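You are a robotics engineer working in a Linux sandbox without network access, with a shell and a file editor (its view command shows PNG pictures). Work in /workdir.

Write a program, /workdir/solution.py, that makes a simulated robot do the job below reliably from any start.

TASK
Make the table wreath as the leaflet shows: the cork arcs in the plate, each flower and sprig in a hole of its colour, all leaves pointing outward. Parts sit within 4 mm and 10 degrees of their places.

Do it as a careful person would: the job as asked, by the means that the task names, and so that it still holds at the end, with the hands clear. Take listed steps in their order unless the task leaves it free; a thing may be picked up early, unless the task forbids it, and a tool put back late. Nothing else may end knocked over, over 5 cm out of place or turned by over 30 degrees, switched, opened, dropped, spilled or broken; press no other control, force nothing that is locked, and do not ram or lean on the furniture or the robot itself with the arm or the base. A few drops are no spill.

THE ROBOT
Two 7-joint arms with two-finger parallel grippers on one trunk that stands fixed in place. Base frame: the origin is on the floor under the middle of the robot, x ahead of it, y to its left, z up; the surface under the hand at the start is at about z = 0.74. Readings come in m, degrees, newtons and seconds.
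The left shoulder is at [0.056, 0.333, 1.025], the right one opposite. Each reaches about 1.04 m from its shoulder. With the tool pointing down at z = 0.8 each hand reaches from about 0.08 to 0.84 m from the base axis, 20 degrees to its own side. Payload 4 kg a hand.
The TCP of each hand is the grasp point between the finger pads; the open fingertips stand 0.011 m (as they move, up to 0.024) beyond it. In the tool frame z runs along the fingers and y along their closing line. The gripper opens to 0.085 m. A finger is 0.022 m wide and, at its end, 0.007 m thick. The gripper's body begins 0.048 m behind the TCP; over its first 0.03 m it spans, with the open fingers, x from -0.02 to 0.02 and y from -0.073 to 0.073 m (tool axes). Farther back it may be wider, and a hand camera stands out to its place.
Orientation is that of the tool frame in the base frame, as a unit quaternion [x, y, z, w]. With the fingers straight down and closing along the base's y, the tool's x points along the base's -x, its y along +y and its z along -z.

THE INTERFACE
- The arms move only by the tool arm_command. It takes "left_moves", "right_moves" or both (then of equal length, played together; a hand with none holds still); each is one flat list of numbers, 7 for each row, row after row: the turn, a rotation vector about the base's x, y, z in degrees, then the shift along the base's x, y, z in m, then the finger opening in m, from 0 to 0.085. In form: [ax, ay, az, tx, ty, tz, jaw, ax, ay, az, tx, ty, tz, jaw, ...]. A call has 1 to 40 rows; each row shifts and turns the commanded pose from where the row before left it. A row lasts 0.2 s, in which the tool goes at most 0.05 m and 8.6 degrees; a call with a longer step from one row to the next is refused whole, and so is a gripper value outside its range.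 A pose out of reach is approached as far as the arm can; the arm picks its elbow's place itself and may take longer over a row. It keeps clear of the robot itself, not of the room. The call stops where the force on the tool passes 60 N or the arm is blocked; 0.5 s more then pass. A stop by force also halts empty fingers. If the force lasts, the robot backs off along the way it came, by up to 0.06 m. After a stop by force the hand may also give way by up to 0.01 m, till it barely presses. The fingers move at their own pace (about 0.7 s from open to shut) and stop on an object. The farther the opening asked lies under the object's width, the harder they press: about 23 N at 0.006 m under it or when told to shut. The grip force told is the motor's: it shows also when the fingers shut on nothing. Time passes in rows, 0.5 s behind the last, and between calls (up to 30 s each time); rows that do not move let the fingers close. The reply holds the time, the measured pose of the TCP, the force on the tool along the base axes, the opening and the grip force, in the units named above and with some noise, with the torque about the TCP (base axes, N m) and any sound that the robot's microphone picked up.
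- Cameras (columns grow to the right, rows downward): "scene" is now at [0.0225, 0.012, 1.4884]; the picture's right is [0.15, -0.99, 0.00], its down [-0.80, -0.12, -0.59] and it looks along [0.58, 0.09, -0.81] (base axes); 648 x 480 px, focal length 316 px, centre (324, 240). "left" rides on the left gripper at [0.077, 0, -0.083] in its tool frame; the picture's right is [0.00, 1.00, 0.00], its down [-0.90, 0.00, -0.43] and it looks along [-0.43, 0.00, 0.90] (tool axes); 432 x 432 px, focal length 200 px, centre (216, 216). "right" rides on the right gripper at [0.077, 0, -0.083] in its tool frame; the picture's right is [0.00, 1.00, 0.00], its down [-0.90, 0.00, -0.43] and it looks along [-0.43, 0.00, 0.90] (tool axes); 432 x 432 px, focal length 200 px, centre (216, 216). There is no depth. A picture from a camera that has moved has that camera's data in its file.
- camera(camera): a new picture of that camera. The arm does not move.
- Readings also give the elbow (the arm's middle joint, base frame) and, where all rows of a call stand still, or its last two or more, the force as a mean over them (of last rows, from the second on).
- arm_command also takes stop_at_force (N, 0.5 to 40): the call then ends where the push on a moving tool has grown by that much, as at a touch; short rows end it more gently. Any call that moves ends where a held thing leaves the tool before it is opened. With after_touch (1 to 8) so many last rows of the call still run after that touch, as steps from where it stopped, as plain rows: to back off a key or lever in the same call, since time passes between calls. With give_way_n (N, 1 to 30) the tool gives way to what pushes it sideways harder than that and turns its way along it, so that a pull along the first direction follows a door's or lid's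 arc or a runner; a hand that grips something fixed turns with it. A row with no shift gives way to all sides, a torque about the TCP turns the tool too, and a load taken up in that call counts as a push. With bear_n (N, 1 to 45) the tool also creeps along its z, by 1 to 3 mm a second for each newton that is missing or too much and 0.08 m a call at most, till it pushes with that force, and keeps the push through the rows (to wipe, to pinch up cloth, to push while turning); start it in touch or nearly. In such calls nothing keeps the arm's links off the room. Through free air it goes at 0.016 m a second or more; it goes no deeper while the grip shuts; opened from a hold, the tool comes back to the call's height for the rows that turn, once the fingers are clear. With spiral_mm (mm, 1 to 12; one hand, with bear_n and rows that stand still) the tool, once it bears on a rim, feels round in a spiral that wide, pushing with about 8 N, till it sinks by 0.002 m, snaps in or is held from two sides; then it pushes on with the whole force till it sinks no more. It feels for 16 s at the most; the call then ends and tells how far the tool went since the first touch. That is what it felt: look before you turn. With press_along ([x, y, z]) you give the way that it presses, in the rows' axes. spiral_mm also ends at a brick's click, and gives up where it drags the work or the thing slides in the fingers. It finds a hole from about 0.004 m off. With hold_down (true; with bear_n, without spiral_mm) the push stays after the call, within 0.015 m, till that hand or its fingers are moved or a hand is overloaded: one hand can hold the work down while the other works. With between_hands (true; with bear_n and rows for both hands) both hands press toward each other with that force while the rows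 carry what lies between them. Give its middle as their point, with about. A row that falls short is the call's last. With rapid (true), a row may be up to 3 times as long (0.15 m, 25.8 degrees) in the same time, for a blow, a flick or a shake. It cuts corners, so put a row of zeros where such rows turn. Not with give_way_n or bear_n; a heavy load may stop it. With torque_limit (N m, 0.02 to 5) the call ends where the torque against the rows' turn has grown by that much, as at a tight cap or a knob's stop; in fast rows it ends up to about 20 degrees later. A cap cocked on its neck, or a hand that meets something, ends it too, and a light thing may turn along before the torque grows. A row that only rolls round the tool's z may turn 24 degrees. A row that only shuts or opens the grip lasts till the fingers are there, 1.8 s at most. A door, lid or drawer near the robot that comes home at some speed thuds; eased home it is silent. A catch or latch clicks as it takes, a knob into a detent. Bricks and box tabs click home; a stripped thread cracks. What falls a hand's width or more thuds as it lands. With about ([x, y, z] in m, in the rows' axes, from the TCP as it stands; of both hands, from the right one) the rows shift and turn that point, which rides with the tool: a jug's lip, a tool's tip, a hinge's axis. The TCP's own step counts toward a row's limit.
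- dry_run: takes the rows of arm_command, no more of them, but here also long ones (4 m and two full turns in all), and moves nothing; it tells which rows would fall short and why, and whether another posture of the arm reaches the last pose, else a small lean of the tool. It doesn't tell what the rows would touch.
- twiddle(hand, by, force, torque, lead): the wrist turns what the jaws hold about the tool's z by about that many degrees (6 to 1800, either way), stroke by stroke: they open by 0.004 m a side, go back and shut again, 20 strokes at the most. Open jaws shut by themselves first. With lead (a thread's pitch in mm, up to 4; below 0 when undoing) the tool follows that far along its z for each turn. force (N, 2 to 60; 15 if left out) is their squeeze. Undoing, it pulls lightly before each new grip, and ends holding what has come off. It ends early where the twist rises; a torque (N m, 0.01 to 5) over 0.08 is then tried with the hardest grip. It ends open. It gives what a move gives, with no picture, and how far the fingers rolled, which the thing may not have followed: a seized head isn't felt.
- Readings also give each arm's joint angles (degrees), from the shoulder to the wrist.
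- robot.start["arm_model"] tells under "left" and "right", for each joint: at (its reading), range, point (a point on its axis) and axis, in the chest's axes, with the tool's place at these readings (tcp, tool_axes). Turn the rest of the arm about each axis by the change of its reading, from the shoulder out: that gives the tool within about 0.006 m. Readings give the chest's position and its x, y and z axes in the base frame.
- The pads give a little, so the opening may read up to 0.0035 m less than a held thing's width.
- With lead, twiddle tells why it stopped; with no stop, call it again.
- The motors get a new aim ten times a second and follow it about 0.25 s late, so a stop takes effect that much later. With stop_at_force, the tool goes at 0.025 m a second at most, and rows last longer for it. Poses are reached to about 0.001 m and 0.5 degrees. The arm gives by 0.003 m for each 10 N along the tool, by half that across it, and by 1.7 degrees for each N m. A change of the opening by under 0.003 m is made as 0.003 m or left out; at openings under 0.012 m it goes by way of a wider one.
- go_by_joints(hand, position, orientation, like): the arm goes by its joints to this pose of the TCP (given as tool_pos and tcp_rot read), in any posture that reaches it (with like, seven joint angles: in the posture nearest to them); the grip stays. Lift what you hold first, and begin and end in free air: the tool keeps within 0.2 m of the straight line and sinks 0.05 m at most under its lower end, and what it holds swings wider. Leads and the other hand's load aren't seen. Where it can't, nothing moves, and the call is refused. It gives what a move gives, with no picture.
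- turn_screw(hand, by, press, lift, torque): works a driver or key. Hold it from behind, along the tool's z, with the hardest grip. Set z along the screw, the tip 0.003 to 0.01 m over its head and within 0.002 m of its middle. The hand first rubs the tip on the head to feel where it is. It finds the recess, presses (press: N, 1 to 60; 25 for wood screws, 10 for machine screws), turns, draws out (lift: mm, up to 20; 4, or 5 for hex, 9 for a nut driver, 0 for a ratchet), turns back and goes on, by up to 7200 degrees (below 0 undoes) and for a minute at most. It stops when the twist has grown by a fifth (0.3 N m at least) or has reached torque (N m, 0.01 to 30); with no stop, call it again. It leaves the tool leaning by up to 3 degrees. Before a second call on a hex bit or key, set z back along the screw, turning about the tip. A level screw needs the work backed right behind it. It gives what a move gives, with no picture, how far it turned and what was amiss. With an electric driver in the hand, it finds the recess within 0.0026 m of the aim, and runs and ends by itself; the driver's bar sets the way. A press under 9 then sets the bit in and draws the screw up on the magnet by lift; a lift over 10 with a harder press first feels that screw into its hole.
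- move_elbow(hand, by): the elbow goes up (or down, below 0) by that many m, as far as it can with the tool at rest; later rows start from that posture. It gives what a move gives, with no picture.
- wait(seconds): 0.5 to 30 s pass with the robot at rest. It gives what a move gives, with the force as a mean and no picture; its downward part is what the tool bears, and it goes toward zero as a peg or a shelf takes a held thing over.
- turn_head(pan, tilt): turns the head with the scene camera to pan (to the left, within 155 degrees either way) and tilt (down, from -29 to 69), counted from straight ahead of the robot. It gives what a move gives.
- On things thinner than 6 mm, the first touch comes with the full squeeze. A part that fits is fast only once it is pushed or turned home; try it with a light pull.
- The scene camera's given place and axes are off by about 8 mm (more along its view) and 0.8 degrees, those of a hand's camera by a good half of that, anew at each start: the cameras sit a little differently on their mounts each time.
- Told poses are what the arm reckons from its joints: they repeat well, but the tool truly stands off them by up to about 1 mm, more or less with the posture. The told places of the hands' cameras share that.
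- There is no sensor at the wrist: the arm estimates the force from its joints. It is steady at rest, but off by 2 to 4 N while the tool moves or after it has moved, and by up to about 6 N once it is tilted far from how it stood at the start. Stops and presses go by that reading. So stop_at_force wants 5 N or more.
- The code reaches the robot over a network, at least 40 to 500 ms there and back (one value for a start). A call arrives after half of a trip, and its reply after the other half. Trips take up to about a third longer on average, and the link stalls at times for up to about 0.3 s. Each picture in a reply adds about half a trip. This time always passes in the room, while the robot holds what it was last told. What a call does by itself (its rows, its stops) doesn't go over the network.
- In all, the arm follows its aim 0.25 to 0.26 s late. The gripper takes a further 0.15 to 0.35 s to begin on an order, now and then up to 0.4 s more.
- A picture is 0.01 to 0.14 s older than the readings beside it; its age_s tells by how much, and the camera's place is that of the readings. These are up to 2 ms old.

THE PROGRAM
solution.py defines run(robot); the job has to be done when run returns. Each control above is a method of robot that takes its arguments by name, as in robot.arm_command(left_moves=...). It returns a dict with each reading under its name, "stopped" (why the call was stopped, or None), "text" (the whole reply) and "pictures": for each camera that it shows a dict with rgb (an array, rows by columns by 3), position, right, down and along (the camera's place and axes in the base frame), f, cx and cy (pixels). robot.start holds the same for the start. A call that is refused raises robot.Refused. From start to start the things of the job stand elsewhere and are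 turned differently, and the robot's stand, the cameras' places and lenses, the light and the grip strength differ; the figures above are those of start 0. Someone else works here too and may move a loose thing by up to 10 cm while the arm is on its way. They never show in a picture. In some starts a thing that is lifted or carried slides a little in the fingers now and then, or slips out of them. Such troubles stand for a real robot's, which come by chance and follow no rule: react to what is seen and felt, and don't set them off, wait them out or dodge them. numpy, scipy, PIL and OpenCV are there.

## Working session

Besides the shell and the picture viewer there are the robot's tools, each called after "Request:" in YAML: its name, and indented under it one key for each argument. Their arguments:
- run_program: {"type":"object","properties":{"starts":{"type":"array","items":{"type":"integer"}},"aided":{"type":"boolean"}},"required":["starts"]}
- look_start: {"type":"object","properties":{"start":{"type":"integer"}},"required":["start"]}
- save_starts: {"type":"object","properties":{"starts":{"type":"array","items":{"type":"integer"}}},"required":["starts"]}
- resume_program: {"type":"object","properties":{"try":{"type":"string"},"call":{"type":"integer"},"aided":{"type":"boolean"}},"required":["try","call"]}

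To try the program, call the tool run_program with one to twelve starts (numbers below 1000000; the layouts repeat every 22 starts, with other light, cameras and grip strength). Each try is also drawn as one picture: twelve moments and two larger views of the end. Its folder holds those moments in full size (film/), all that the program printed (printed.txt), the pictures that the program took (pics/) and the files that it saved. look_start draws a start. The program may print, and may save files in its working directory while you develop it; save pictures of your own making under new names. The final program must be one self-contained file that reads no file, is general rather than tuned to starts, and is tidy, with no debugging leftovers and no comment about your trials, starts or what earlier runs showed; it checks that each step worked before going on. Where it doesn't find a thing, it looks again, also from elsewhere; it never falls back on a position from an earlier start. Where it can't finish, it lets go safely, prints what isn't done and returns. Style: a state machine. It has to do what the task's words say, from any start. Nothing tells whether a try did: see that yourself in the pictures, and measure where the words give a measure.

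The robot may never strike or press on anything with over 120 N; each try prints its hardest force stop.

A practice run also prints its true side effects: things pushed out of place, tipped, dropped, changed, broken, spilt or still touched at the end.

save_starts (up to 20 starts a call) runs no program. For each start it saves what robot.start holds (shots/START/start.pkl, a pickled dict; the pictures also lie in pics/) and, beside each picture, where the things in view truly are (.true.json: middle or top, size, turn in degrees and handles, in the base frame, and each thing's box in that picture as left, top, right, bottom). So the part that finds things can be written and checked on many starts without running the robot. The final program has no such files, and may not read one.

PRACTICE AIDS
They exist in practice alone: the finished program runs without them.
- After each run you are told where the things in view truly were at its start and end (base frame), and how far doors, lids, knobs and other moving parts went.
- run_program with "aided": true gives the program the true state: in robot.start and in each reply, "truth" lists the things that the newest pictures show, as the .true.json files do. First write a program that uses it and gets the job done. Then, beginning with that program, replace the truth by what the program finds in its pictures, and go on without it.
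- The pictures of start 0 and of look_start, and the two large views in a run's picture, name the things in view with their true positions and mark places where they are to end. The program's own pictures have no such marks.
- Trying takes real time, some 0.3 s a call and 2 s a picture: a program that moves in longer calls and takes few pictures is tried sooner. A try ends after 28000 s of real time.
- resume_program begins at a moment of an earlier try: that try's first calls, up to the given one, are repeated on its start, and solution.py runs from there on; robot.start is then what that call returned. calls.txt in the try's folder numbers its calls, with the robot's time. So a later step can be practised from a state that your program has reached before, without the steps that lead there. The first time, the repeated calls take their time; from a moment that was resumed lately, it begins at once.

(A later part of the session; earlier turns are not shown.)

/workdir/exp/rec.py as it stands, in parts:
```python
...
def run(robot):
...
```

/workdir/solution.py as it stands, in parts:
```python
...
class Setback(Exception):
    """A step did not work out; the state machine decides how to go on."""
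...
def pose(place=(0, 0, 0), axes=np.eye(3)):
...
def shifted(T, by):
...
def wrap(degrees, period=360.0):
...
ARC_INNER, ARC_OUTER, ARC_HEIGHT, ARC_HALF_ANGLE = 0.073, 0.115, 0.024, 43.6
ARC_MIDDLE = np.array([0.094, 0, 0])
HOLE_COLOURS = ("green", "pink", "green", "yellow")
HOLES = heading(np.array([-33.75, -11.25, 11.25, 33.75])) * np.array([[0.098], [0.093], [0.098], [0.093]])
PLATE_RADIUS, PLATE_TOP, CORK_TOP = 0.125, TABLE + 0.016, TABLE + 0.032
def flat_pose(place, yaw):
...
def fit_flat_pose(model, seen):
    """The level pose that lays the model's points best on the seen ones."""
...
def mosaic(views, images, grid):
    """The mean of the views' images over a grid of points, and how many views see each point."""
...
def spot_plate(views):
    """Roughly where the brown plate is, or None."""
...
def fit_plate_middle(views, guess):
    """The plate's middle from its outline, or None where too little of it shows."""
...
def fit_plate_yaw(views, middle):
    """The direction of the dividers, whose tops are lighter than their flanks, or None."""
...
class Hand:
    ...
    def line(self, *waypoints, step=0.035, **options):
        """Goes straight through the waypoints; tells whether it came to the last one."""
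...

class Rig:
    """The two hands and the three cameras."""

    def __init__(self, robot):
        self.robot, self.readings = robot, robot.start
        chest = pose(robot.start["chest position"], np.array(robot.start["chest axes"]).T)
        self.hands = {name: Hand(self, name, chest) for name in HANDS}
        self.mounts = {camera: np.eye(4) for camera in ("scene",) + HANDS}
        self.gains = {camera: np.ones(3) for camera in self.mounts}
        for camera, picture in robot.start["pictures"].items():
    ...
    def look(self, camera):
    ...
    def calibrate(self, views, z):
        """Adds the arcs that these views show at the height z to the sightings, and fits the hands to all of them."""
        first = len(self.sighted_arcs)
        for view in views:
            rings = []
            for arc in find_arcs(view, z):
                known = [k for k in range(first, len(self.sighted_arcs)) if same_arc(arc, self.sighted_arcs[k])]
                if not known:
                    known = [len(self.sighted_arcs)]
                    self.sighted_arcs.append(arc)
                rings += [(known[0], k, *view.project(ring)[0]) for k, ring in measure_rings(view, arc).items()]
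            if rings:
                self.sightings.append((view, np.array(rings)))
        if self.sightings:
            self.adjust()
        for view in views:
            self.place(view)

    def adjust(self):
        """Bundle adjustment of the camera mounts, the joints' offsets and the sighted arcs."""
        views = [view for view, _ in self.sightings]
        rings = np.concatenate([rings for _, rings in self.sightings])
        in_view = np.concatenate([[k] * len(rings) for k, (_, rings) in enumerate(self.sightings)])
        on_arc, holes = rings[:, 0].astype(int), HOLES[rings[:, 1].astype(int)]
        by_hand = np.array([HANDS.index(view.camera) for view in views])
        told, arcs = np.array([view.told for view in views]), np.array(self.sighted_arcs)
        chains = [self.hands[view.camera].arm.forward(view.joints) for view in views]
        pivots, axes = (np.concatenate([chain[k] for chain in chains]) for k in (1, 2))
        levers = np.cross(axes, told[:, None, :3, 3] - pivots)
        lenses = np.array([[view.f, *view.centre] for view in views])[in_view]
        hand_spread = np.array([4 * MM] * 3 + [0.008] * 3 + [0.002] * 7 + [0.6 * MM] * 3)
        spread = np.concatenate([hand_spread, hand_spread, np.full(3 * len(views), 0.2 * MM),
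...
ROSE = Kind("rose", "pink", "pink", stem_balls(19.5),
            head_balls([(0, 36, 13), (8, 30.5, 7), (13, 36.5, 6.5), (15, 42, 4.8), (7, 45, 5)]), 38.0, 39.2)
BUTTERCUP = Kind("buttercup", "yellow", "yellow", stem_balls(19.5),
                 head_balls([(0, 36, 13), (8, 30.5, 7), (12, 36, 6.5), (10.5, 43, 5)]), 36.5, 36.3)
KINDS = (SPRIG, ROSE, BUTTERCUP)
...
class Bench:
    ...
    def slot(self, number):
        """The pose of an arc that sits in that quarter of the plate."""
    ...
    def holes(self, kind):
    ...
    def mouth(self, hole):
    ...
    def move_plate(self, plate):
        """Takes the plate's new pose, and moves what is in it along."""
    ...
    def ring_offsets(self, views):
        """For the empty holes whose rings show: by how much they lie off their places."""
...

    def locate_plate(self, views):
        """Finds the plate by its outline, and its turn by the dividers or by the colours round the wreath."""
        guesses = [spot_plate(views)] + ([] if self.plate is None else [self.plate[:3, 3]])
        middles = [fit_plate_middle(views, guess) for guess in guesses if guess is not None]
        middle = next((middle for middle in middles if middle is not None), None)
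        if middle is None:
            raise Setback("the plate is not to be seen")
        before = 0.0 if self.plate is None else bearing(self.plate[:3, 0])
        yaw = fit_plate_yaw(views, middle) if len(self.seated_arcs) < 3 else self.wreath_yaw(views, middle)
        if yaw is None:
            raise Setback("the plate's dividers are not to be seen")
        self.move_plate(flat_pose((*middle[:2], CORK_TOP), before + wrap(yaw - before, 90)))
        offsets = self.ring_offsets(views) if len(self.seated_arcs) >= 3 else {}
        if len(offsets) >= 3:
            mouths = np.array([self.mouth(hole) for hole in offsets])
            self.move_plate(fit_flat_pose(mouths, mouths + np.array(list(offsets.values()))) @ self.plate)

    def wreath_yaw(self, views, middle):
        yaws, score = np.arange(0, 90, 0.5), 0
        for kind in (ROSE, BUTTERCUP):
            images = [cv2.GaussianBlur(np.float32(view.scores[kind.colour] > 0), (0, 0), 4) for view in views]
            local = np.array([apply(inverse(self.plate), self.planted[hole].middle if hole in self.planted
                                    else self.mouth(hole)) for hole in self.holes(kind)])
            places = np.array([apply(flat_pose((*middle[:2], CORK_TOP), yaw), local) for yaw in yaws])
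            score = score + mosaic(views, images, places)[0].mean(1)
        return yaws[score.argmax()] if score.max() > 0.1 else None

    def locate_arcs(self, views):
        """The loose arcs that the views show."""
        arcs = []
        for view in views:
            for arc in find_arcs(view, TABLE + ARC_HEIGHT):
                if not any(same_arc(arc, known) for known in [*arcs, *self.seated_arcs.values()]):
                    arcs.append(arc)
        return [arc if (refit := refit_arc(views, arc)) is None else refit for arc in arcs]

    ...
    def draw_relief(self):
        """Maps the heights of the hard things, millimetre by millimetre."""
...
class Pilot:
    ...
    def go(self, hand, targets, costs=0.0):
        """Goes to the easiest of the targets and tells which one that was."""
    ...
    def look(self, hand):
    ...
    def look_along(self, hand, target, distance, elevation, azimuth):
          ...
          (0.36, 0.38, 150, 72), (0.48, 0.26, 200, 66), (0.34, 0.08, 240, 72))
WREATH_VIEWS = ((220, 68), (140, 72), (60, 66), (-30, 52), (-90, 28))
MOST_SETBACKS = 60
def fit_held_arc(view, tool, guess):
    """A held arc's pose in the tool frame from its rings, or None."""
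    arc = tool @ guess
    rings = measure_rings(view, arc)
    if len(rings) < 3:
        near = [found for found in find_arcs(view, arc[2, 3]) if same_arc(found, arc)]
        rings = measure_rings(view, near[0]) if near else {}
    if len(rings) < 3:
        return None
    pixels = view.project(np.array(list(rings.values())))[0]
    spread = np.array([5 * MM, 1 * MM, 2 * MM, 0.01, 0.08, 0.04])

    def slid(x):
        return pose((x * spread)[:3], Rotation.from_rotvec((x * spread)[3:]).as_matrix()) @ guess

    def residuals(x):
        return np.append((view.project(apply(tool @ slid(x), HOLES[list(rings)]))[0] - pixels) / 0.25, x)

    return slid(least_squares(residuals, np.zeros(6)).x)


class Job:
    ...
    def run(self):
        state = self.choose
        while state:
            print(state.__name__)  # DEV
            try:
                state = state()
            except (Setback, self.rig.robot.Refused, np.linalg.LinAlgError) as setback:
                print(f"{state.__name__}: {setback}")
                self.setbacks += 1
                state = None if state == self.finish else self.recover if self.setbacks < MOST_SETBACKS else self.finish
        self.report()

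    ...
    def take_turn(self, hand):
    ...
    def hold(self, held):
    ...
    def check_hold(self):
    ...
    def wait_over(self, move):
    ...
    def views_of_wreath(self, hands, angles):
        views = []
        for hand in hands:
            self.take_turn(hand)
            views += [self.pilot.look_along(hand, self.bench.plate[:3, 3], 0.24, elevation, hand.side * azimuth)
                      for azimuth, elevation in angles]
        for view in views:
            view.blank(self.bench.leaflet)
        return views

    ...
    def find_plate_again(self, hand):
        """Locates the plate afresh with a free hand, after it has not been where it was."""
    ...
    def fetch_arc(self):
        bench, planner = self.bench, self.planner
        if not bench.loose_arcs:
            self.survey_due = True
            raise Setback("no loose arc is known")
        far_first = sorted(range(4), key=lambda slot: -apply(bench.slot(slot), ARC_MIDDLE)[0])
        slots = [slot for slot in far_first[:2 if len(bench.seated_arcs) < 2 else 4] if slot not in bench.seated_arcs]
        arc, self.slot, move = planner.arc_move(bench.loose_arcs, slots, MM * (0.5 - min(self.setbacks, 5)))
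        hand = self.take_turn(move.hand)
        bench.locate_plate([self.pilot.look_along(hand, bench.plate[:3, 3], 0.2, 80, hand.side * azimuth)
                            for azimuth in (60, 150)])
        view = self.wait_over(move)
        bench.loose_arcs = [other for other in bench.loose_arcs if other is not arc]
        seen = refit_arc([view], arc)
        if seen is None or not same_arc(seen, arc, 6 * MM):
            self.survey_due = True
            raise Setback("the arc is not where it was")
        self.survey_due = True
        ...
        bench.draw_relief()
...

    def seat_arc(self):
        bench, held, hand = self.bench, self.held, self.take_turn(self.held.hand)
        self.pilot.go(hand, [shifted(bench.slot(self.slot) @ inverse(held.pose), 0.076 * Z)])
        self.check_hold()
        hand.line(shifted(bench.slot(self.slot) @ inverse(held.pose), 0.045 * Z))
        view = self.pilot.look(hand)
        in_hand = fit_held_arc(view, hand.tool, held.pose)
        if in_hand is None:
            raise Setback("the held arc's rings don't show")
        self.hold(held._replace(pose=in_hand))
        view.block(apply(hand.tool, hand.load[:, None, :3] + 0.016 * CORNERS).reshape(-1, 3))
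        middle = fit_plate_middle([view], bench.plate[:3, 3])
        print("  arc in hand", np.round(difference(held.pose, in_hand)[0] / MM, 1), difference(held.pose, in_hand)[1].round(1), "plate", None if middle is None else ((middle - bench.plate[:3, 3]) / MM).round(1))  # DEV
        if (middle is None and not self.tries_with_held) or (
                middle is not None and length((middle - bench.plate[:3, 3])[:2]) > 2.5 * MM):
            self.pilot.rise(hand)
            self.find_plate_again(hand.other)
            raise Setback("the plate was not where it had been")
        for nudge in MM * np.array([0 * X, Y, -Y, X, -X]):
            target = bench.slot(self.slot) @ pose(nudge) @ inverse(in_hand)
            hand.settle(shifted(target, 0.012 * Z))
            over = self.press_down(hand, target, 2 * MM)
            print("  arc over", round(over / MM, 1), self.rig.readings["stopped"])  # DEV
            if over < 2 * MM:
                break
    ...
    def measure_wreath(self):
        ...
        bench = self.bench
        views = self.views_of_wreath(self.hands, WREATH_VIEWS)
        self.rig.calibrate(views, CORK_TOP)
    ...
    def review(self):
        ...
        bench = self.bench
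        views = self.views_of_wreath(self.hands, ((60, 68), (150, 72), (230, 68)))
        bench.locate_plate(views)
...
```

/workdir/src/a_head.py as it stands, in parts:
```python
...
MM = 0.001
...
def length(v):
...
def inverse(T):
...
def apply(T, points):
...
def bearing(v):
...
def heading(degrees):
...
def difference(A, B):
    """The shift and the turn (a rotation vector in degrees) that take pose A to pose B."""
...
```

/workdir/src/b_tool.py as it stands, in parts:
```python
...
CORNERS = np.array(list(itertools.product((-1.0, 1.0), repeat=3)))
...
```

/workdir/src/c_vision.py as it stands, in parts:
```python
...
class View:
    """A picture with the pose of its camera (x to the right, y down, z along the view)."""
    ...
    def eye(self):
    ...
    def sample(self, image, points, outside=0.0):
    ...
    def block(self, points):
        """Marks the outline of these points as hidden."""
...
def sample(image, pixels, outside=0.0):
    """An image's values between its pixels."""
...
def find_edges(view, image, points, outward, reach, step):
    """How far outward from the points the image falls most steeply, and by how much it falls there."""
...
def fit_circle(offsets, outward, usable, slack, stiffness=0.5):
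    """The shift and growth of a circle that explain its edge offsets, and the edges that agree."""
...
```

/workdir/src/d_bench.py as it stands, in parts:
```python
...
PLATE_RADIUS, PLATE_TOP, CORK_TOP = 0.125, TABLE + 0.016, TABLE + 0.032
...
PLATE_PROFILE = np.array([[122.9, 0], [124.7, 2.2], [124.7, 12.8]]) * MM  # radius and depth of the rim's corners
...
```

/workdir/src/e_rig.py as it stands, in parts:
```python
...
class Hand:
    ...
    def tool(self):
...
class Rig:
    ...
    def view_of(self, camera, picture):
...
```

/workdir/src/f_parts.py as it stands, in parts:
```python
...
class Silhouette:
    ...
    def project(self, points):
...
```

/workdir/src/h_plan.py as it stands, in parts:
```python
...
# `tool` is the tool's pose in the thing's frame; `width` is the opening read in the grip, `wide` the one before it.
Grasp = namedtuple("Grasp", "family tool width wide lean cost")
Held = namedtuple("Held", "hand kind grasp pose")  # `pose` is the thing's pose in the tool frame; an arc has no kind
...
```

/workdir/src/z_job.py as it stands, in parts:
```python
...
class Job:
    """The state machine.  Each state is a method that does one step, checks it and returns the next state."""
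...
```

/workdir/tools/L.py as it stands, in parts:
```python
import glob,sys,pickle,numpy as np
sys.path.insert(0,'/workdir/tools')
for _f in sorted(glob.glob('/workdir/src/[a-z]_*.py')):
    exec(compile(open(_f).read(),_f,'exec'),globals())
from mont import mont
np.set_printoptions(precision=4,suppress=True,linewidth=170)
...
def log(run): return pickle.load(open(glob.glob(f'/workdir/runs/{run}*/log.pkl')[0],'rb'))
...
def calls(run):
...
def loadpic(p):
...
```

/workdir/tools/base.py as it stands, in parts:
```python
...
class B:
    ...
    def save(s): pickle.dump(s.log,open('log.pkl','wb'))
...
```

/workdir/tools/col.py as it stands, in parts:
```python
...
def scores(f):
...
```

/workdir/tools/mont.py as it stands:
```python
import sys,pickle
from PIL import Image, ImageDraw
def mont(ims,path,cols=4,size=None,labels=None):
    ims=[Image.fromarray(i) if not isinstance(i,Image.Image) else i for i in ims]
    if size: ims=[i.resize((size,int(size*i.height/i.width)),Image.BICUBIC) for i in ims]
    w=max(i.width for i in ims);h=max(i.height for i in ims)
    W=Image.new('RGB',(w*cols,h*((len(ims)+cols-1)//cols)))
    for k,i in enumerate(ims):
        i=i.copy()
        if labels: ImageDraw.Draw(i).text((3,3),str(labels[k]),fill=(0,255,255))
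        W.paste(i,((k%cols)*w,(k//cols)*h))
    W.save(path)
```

View /workdir/tmp/a.png

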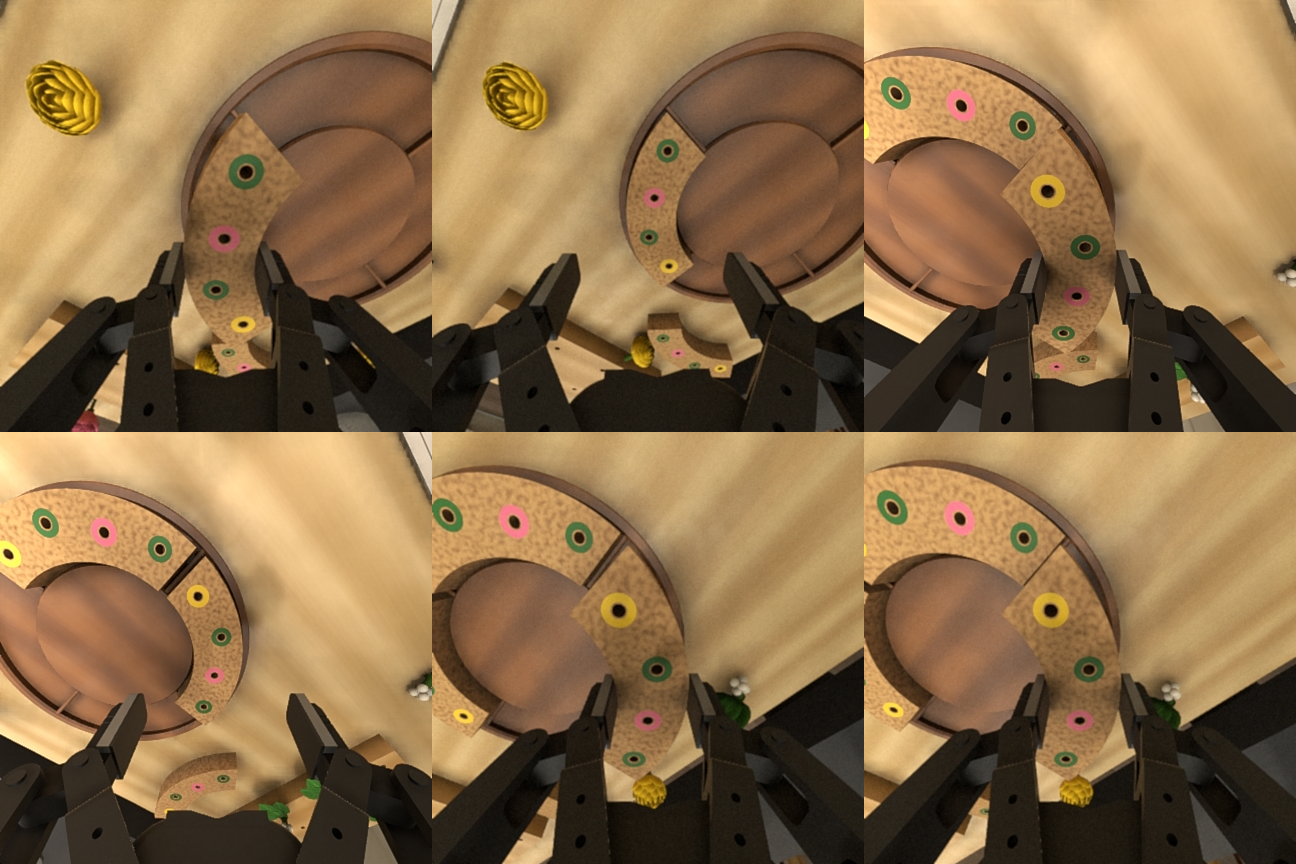

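```bash
cd /workdir; cat >> tools/L.py <<'E'
class Stop(BaseException): pass
class Replay:
    class Refused(Exception): pass
    def __init__(s,C,upto,hook=None): s.C=C; s.start=C[0][2]; s.n=0; s.upto=upto; s.hook=hook
    def __getattr__(s,name):
        def call(**kw):
            if s.hook: s.hook(s.n)
            s.n+=1
            if s.n>s.upto: raise Stop()
            n,k,o=s.C[s.n]
            if n!=name: print('DIVERGED',s.n,n,name); raise Stop()
            if not isinstance(o,dict): raise s.Refused(o)
            for p in o.get('pictures',{}).values(): loadpic(p)
            return o
        return call
def job_at(C,upto,hook=None,quiet=True):
    r=Replay(C,upto); j=Job(r)
    if hook: r.hook=lambda n:hook(j,n)
    import io,contextlib
    try:
        with contextlib.redirect_stdout(io.StringIO() if quiet else sys.stdout): j.run()
    except Stop: pass
    return j
E
cat > tmp/t1.py <<'E'
import sys; sys.path.insert(0,'tools')
from L import *
C=calls('010_start0')
def hook(j,n):
    if n in (32,39,48,57,61,77,86,95,99,118,127,136,140,147):
        s=f'{n} plate {j.bench.plate[:2,3]} {bearing(j.bench.plate[:3,0]):.2f}'
        if j.held:
            h=j.held.hand; a=h.tool@j.held.pose
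            s+=f' {h.name} arc {apply(a,[0.0845,0,-0.012])} {bearing(a[:3,0])-90:.1f} err {(h.tool[:3,3]-C[n-1][2].get(h.name+"_tool_pos",0))/MM} joints {h.joints}'
            s+=str([t['centre'] for t in C[n][2].get('truth') or [] if 'cork' in t['name'] and t['centre'][2]>0.765])
        print(s,file=sys.stderr)
j=job_at(C,148,hook)
for h in j.hands: print(h.joint_offsets,h.base_offset/MM,j.rig.mounts[h.name][:3,3]/MM,difference(np.eye(4),j.rig.mounts[h.name])[1])
E
time python3 tmp/t1.py
```

```text
[-0.031  -0.1928  0.1352  0.0971 -0.0159  0.0085  0.0178] [ 0.3388 -0.4031  0.3193] [-1.7714 -0.9872  2.8161] [-0.1481  0.1814  0.4373]
[ 0.1089  0.005   0.0984  0.0415 -0.0733  0.0348  0.0026] [-0.3334  0.3996  0.1149] [-0.6982 -6.6935 -0.1123] [ 0.0415 -0.0435 -0.0291]32 plate [0.4747 0.1246] 0.00
39 plate [0.4745 0.1239] 0.00
48 plate [0.4745 0.1239] 0.00 left arc [0.5342 0.1822 0.8046] -44.9 err [0.4382 1.1417 1.3708] joints [  2.8  42.1 -22.   92.   19.2  49.7  12.9][[0.534, 0.184, 0.805]]
57 plate [0.4747 0.1255] 0.00 left arc [0.3396 0.4899 0.9764] 0.3 err [-0.7191  0.0033  0.8968] joints [-42.7   6.4 -12.4 109.    1.5  64.7  29.8][[0.338, 0.491, 0.977]]
61 plate [0.4747 0.1255] 0.00 left arc [0.5345 0.185  0.8053] -44.7 err [0.4255 1.1414 1.3647] joints [  2.2  42.1 -22.3  92.   19.3  49.8  13.2][[0.534, 0.187, 0.806]]
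77 plate [0.4746 0.1258] 2.80
86 plate [0.4746 0.1258] 2.80 right arc [0.5379 0.0693 0.805 ] -132.7 err [-1.251   0.5427 -0.3042] joints [ 28.9  56.5 -23.5  60.2  21.   67.4  -3.4][[0.537, 0.068, 0.806]]
95 plate [0.4748 0.124 ] -0.20 right arc [ 0.3399 -0.4906  0.9745] -180.2 err [-0.5521  1.0083 -0.1343] joints [-43.6   6.4 -13.3 109.2   1.6  64.5  29.7][[0.338, -0.491, 0.975]]
99 plate [0.4748 0.124 ] -0.20 right arc [0.5345 0.0643 0.8053] -135.4 err [-1.2314  0.524  -0.2942] joints [ 29.1  55.1 -21.5  62.5  19.1  65.6  -5.1][[0.534, 0.063, 0.806]]
118 plate [0.4747 0.1237] -2.40
127 plate [0.4747 0.1237] -2.40 left arc [0.4109 0.0655 0.8045] -228.2 err [0.9274 0.9822 1.2111] joints [ 22.3  36.1 -23.3 105.2  20.2  42.7  -8.7][[0.411, 0.068, 0.805]]
136 plate [0.4748 0.1254] -0.40 left arc [0.3398 0.5082 0.9771] -180.3 err [-0.7157 -0.0006  0.9019] joints [-41.9   6.4 -11.3 108.9   1.2  65.   30.1][[0.338, 0.51, 0.977]]
140 plate [0.4748 0.1254] -0.40 left arc [0.4142 0.0661 0.8047] -225.2 err [0.922  0.9825 1.2256] joints [ 22.5  36.2 -22.6 104.7  19.8  42.9 -11. ][[0.414, 0.068, 0.805]]
147 plate [0.4748 0.1254] -0.40 left arc [0.4147 0.066  0.7737] -225.3 err [1.002  0.9754 1.2722] joints [ 23.9  39.4 -20.7 106.   21.5  38.2 -12.4][[0.415, 0.068, 0.775]]

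real	0m35.188s
user	0m33.957s
sys	0m1.656s
```

```bash
cd /workdir; cat > tmp/t1.py <<'E'
import sys; sys.path.insert(0,'tools')
from L import *
import copy
C=calls('010_start0')
S={}
def hook(j,n):
    if n in (48,61,86,99,127,140):
        h=j.held.hand; v=j.rig.view_of(h.name,C[n][2]['pictures'][h.name])
        S[n]=(v,h.tool,j.held.pose,j.held.grasp,h.load,j.bench.plate,h.name)
j=job_at(C,148,hook)
pickle.dump(S,open('tmp/hover.pkl','wb'))
E
sed -i 's/^Grasp = namedtuple("Grasp"/Grasp = namedtuple("Grasp"/' src/h_plan.py
sed -i 's/j.held.grasp,/tuple(j.held.grasp),/; s/S\[n\]=(v,/S[n]=(v.__dict__,/' tmp/t1.py; python3 tmp/t1.py
cat > tmp/t2.py <<'E'
import sys; sys.path.insert(0,'tools')
from L import *
S=pickle.load(open('tmp/hover.pkl','rb')); ims=[]
for n,(d,tool,P,g,load,plate,name) in S.items():
    v=View.__new__(View); v.__dict__.update(d); g=Grasp(*g)
    o=difference(inverse(g.tool),P); print(n,name,'in hand vs nominal',(apply(P,apply(g.tool,[0,0,0]))/MM).round(2),o[1].round(2))
    v.block(apply(tool, load[:, None, :3] + 0.016 * CORNERS).reshape(-1, 3))
    spokes, middle = heading(np.arange(0, 360, 3.0)), np.array([*plate[:2,3], PLATE_TOP]); view=v
    pixel = length(middle - view.eye) / view.f
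    for reach in (5 * MM, 3 * MM,3*MM):
        slope = ((view.eye - middle) @ spokes.T - PLATE_RADIUS) / (view.eye[2] - PLATE_TOP)
        rim = middle + (PLATE_PROFILE[:, 0] + slope[:, None] * PLATE_PROFILE[:, 1]).max(1)[:, None] * spokes
        offsets, rise = find_edges(view, -np.log(view.rgb[..., 1] + 25), rim, spokes, reach + pixel, 0.4 * pixel)
        within, beyond = (view.sample(view.scores["plate"], rim + (offsets + k * pixel)[:, None] * spokes) for k in (-3, 3))
        rise2=rise * (within > beyond) * (within > -3)
        shift, growth, good = fit_circle(offsets, spokes, rise2 > 0.08, 0.6 * pixel, stiffness=12.0)
        middle += shift
    print('   ',(rise>0.08).sum(),(rise2>0.08).sum(),good.sum(),length(spokes[good].mean(0)).round(2),growth/MM,(middle-plate[:3,3])[:2]/MM,middle)
    im=v.rgb.clip(0,255).astype(np.uint8).copy(); im[v.blocked>0]//=2
    for p,gd,r in zip(v.project(rim+offsets[:,None]*spokes)[0],good,rise):
        if r>0: cv2.circle(im,tuple(p.round().astype(int).tolist()),1,(0,255,0) if gd else (255,0,0),-1)
    ims.append(im)
Image.fromarray(np.vstack([np.hstack(ims[:3]),np.hstack(ims[3:])])).save('tmp/a.png')
E
python3 tmp/t2.py
```

```text
48 left in hand vs nominal [0.34 0.8  0.88] [-0.1  -0.01 -0.15]
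    30 29 24 0.45 -0.1519950861252377 [2.0938 1.2036] [0.4766 0.1251 0.756 ]
61 left in hand vs nominal [0.27 0.86 1.02] [-0.2   0.04 -0.29]
    30 30 28 0.45 -0.22080280790611106 [ 1.6659 -0.7154] [0.4763 0.1248 0.756 ]
86 right in hand vs nominal [0.23 0.64 1.18] [-0.12  0.03  0.27]
    35 31 28 0.38 -0.17511569812122482 [ 1.9387 -1.2525] [0.4765 0.1246 0.756 ]
99 right in hand vs nominal [0.53 0.55 1.02] [-0.2   0.    0.16]
    35 27 23 0.41 -0.1421886442144306 [1.748  0.3141] [0.4766 0.1244 0.756 ]
127 left in hand vs nominal [0.28 1.15 0.77] [-0.14 -0.06  0.41]
    24 18 18 0.67 -0.09219919367828976 [-0.8286 -0.6501] [0.4738 0.1231 0.756 ]
140 left in hand vs nominal [0.02 1.54 1.24] [-0.2  -0.13  0.52]
    26 18 18 0.58 -0.12735872372589757 [-1.5251 -2.821 ] [0.4733 0.1226 0.756 ]
```

View /workdir/tmp/a.png

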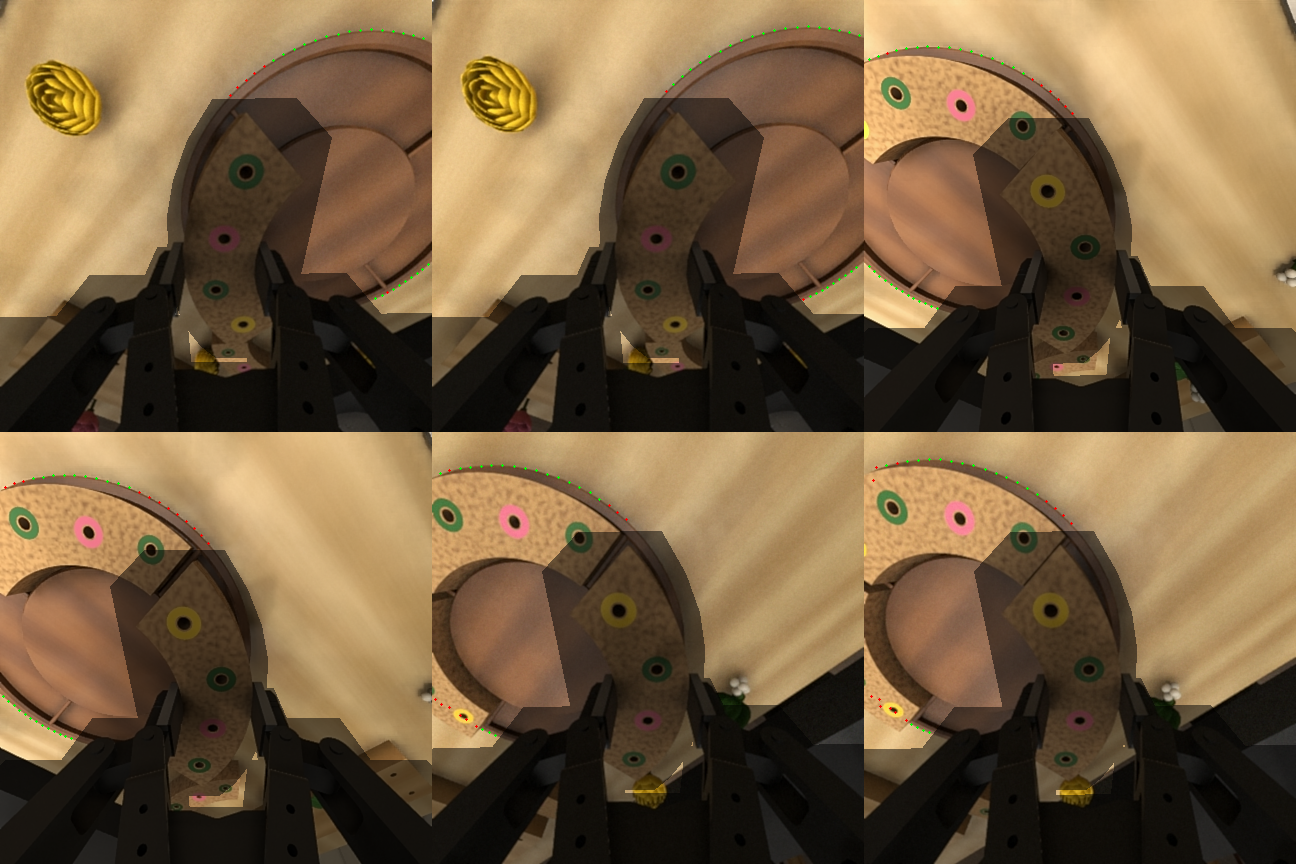

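```bash
cd /workdir; python3 - <<'E'
import re
def sub(f,a,b):
    s=open(f).read(); assert s.count(a)==1,(f,a,s.count(a)); open(f,'w').write(s.replace(a,b))
open('tools/ed.py','w').write('''def sub(f,a,b):
    f='/workdir/src/'+f+'.py'; s=open(f).read(); assert s.count(a)==1,(f,a[:60],s.count(a)); open(f,'w').write(s.replace(a,b))
def between(f,a,b,new):
    """replace from the start of a up to (not including) b"""
    f='/workdir/src/'+f+'.py'; s=open(f).read(); assert s.count(a)==1,(f,a[:60],s.count(a)); i=s.index(a); j=s.index(b,i+len(a)) if b else len(s); open(f,'w').write(s[:i]+new+s[j:])
''')
E
cat > tmp/p.py <<'E'
import sys; sys.path.insert(0,'/workdir/tools')
from ed import *
between('f_world','    def locate_plate','    def locate_arcs','''    def locate_plate(self, views):
        """Finds the plate by its outline, and its turn by the dividers or by the colours round the wreath."""
        guesses = ([] if self.plate is None else [self.plate[:3, 3]]) + [spot_plate(views)]
        middles = (fit_plate_middle(views, guess) for guess in guesses if guess is not None)
        middle = next((middle for middle in middles if middle is not None), None)
        if middle is None:
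            raise Setback("the plate is not to be seen")
        before = 0.0 if self.plate is None else bearing(self.plate[:3, 0])
        if not self.seated_arcs:
            yaw = fit_plate_yaw(views, middle)
        else:
            yaw = before if length((middle - self.plate[:3, 3])[:2]) < 4 * MM else self.wreath_yaw(views, middle)
        if yaw is None:
            raise Setback("the plate's turn is not to be seen")
        self.move_plate(flat_pose((*middle[:2], CORK_TOP), before + wrap(yaw - before, 90)))
        offsets = self.ring_offsets(views)
        if len(offsets) >= 2:
            places = np.array([self.mouth(hole) for hole in offsets] + [self.plate[:3, 3]] * 4)
            self.move_plate(fit_flat_pose(places, places + [*offsets.values(), *np.zeros((4, 3))]) @ self.plate)

    def wreath_yaw(self, views, middle):
        yaws, score = bearing(self.plate[:3, 0]) + np.arange(-45, 45, 0.5), 0
        for kind in (ROSE, BUTTERCUP):
            images = [cv2.GaussianBlur(np.float32(view.scores[kind.colour] > 0), (0, 0), 4) for view in views]
            local = np.array([apply(inverse(self.plate), self.planted[hole].middle if hole in self.planted
                                    else self.mouth(hole)) for hole in self.holes(kind)])
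            places = np.array([apply(flat_pose((*middle[:2], CORK_TOP), yaw), local) for yaw in yaws])
            score = score + mosaic(views, images, places)[0].mean(1)
        return yaws[score.argmax()] if score.max() > 0.1 else None

''')
sub('z_job','''        hand = self.take_turn(move.hand)
        bench.locate_plate([self.pilot.look_along(hand, bench.plate[:3, 3], 0.2, 80, hand.side * azimuth)
                            for azimuth in (60, 150)])
        view = self.wait_over(move)
''','''        hand, view = move.hand, self.wait_over(move)
''')
between('z_job','    def seat_arc','        for nudge in','''    def seat_arc(self):
        """Measures the held arc and the plate in one picture, and lowers the arc into its quarter."""
        bench, held, hand = self.bench, self.held, self.take_turn(self.held.hand)
        self.pilot.go(hand, [bench.slot(self.slot) @ pose((-0.07, 0, 0.076)) @ inverse(held.pose)])
        self.check_hold()
        view = self.pilot.look(hand)
        in_hand = fit_held_arc(view, hand.tool, held.pose)
        if in_hand is None:
            raise Setback("the held arc's rings don't show")
        self.hold(held._replace(pose=in_hand))
        for piece in apply(hand.tool @ in_hand, ARC_PIECES):
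            view.block(piece)
        before = bench.plate
        try:
            bench.locate_plate([view])
        except Setback:
            self.find_plate_again(hand.other)
            raise
        print("  arc in hand", np.round(difference(held.pose, in_hand)[0] / MM, 1), difference(held.pose, in_hand)[1].round(1), "plate", bench.plate[:2, 3], bearing(bench.plate[:3, 0]))  # DEV
        if length(difference(before, bench.plate)[0]) > 0.01:
            raise Setback("the plate was not where it had been")
        hand.line(shifted(bench.slot(self.slot) @ inverse(in_hand), 0.06 * Z))
''')
sub('z_job','for nudge in MM * np.array([0 * X, Y, -Y, X, -X]):','for nudge in 1.2 * MM * np.array([0 * X, Y, -Y]):')
sub('z_job','spread = np.array([5 * MM, 1 * MM, 2 * MM, 0.01, 0.08, 0.04])','spread = np.array([5 * MM, 3 * MM, 2 * MM, 0.01, 0.08, 0.04])')
sub('d_bench','''HOLE_COLOURS = (''','''ARC_PIECES = np.array([[radius * heading(angle + end) - depth * Z for end in (-7.5, 7.5) for depth in (0, ARC_HEIGHT)
                        for radius in (ARC_INNER - MM, ARC_OUTER + 2 * MM)] for angle in np.arange(-37.5, 40, 15)])
HOLE_COLOURS = (''')
sub('z_job','WREATH_VIEWS = ((220, 68), (140, 72), (60, 66), (-30, 52), (-90, 28))','''# How each hand looks at the wreath: azimuth, elevation and distance.
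MEASURING_VIEWS = ((220, 68, 0.26), (140, 76, 0.17), (60, 66, 0.24), (-30, 56, 0.18), (-90, 28, 0.24))
REVIEWING_VIEWS = ((60, 68, 0.24), (150, 72, 0.24), (230, 68, 0.24))''')
sub('z_job','''bench.plate[:3, 3], 0.24, elevation, hand.side * azimuth)
                      for azimuth, elevation in angles]''','''bench.plate[:3, 3], distance, elevation, hand.side * azimuth)
                      for azimuth, elevation, distance in angles]''')
sub('z_job','self.hands, WREATH_VIEWS)','self.hands, MEASURING_VIEWS)')
sub('z_job','self.hands, ((60, 68), (150, 72), (230, 68)))','self.hands, REVIEWING_VIEWS)')
sub('z_job','''            print(state.__name__)  # DEV
''','''            _state(self, state)  # DEV
''')
sub('e_rig','''                self.sightings.append((view, np.array(rings)))''','''                self.sightings.append(Sighting(view.camera, view.joints, view.told, view.f, view.centre, np.array(rings)))''')
sub('e_rig','''        views = [view for view, _ in self.sightings]
        rings = np.concatenate([rings for _, rings in self.sightings])
        in_view = np.concatenate([[k] * len(rings) for k, (_, rings) in enumerate(self.sightings)])
''','''        views = self.sightings
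        rings = np.concatenate([view.rings for view in views])
        in_view = np.concatenate([[k] * len(view.rings) for k, view in enumerate(views)])
''')
sub('e_rig','''class Rig:
''','''Sighting = namedtuple("Sighting", "camera joints told f centre rings")  # a ring is its arc, its hole and its pixel


class Rig:
''')
E
python3 tmp/p.py
cat > exp/rec.py <<'E'

# ---- dev only
import pickle as _pk, time as _tm, os as _os, glob as _gl
np.set_printoptions(precision=4,suppress=True,linewidth=170,legacy='1.25')
_LIMIT=10**9; _RESUME=None; _STOP=None
exec(open('/workdir/exp/state.py').read())
class _Rec:
    def __init__(s,r):
        s._r=r; s.Refused=r.Refused; s.start=r.start; s._f=open('calls.pkl','wb'); s.n=0; s.t=0; s._put('start',{},r.start); s.t0=_tm.time(); s.truth={}; s.spent={}
    def _put(s,name,kw,o):
        if isinstance(o,dict):
            o=dict(o); s.t=o.get('t',s.t)
            if 'pictures' in o: o['pictures']={c:{k:v for k,v in p.items() if k!='rgb'} for c,p in o['pictures'].items()}
        _pk.dump((name,kw,o),s._f); s._f.flush()
    def __getattr__(s,name):
        def call(**kw):
            t=_tm.time()
            try: o=getattr(s._r,name)(**kw)
            except s.Refused as e: s.n+=1; s._put(name,kw,str(e)); print('  REFUSED',name,str(e)[:150]); raise
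            s.n+=1; s._put(name,kw,o); a=s.spent.setdefault(name,[0,0]); a[0]+=1; a[1]+=_tm.time()-t
            if s.n>=_LIMIT: raise KeyError('call limit')
            if o.get('stopped') and 'stop_at_force' not in kw: print('  STOPPED',name,o['stopped'][:90])
            return o
        return call
def _state(job,state):
    if state.__name__ not in ('choose','carry','recover'): print(state.__name__)
    if state.__name__=='choose':
        _dump(job,'state_%04d.pkl'%job.rig.robot.n)
        if _STOP and eval(_STOP): raise KeyError('stop condition')
_print=print
def run(robot):
    import traceback
    r=_Rec(robot); f=open('log.txt','w'); loud=[]
    def p(*a):
        _print('[%d t%.0f r%.0f]'%(r.n,r.t,_tm.time()-r.t0),*a,file=f,flush=True)
        if isinstance(a[0],str) and not a[0].startswith(' ') and (': ' in a[0] or 'wreath is' in a[0]): loud.append('[%d] %s'%(r.n,a[0][:90]))
    globals()['print']=p
    try:
        if _RESUME:
            job=_load('/workdir/runs/%s/state_%04d.pkl'%_RESUME,r); r.n=_RESUME[1]; open('resumed.txt','w').write('%s %d'%_RESUME)
        else: job=Job(r)
        job.run()
    except Exception: f.write(traceback.format_exc()); loud.append(traceback.format_exc()[-300:] if 'KeyError' not in traceback.format_exc()[-40:] else 'limit')
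    finally: p('END',{k:(v[0],round(v[1])) for k,v in r.spent.items()},'cpu %.0f'%_tm.process_time()); _print(' | '.join(loud[:6]+(['...%d...'%len(loud)]+loud[-2:] if len(loud)>6 else [])),'real %.0f'%(_tm.time()-r.t0))
E
cat > exp/state.py <<'E'
import pickle as _pk
def _dump(job,path):
    G=globals(); robot=job.rig.robot
    class P(_pk.Pickler):
        def persistent_id(s,o):
            if o is robot: return ('robot',0)
            if isinstance(o,Kind): return ('kind',o.name)
            if isinstance(o,View) or o is job.bench.relief and o is not None: return ('none',0)
            if isinstance(o,type) and G.get(o.__name__) is o and o.__module__==Job.__module__: return ('cls',o.__name__)
            if isinstance(o,dict) and o is job.rig.readings and o.get('pictures'): return ('dict',_pk.dumps({k:v for k,v in o.items() if k!='pictures'}).hex())
    with open(path,'wb') as f: P(f).dump(job)
def _load(path,robot=None):
    G=globals()
    class U(_pk.Unpickler):
        def persistent_load(s,p):
            return robot if p[0]=='robot' else {k.name:k for k in KINDS}[p[1]] if p[0]=='kind' else None if p[0]=='none' else G[p[1]] if p[0]=='cls' else _pk.loads(bytes.fromhex(p[1]))
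    job=U(open(path,'rb')).load()
    if job.bench.plate is not None: job.bench.draw_relief()
    job.planner.tables={}
    return job
E
cat > tools/build.sh <<'E'
#!/bin/bash
# build.sh dev ["python statements: _LIMIT=..; _RESUME=('run',call); _STOP='expr'"] | build.sh (final: DEV lines stripped)
cd /workdir
if [ "$1" = dev ]; then cat src/[a-z]_*.py exp/rec.py > solution.py; [ -n "$2" ] && echo "$2" >> solution.py
else cat src/[a-z]_*.py | grep -v '# DEV$' > solution.py; fi
python3 -m py_compile solution.py && wc -l solution.py
E
sed -i "s#^from mont import mont#from mont import mont\nexec(open('/workdir/exp/state.py').read())\ndef _state(job,state): print(state.__name__)#" tools/L.py
tools/build.sh dev "_LIMIT=420"
```

```text
2174 solution.py
```

Request:
run_program:
  starts: [0]
  aided: true

```text
start 0: the program ran to its end; ended at 873 s after 420 calls; force stops 0; side effects: wr sprig is still touched; picture: runs/011_start0/film.png
truly, at the start (base frame, m): wreath plate middle [0.475, 0.125, 0.748], turned -90.0 degrees; cork arc middle [0.352, 0.307, 0.752], turned 3.0 degrees; cork arc middle [0.534, 0.328, 0.752], turned 5.0 degrees; cork arc middle [0.367, -0.073, 0.752], turned -1.0 degrees; cork arc middle [0.572, -0.075, 0.752], turned 174.0 degrees; paper rose middle [0.35, 0.57, 0.765], turned -159.0 degrees; paper buttercup middle [0.294, 0.186, 0.765], turned -125.0 degrees; paper buttercup middle [0.666, 0.192, 0.765], turned -14.0 degrees; paper rose middle [0.624, 0.588, 0.765], turned 127.0 degrees; paper buttercup middle [0.673, 0.422, 0.765], turned -81.0 degrees; paper rose middle [0.448, 0.566, 0.765], turned 152.0 degrees; paper rose middle [0.748, 0.498, 0.765], turned -18.0 degrees; paper buttercup middle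 [0.402, 0.362, 0.758], turned 173.0 degrees; leaf sprig middle [0.307, -0.179, 0.762], turned 43.0 degrees; leaf sprig middle [0.308, 0.058, 0.761], turned 62.0 degrees; leaf sprig middle [0.43, -0.171, 0.768], turned 90.0 degrees
truly, at the end (base frame, m): wreath plate middle [0.474, 0.124, 0.748], turned -90.0 degrees; cork arc middle [0.415, 0.184, 0.76], turned 44.0 degrees; cork arc middle [0.534, 0.184, 0.76], turned -45.0 degrees; cork arc middle [0.413, 0.065, 0.76], turned 135.0 degrees; cork arc middle [0.534, 0.062, 0.76], turned -136.0 degrees; paper rose middle [0.35, 0.57, 0.765], turned -159.0 degrees; paper buttercup middle [0.294, 0.186, 0.765], turned -125.0 degrees; paper buttercup middle [0.666, 0.192, 0.765], turned -14.0 degrees; paper rose middle [0.624, 0.588, 0.765], turned 127.0 degrees; paper buttercup middle [0.673, 0.422, 0.765], turned -81.0 degrees; paper rose middle [0.448, 0.566, 0.765], turned 152.0 degrees; paper rose middle [0.748, 0.498, 0.765], turned -18.0 degrees; paper buttercup middle [0.402, 0.362, 0.758], turned 173.0 degrees; leaf sprig middle [0.307, -0.179, 0.762], turned 43.0 degrees; leaf sprig middle [0.506, 0.006, 0.775], turned -57.0 degrees; leaf sprig middle [0.43, -0.171, 0.768], turned 90.0 degrees
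[192] plant: the sprig did not go into its hole | [208] plant: the sprig did not go into its hole | [224] plant: the sprig did not go into its hole | [240] plant: the sprig did not go into its hole | [247] inspect: the held sprig does not show clearly | [336] plant: the sprig did not go into its hole | ...10... | [419] plant: the sprig did not go into its hole | limit real 696
```

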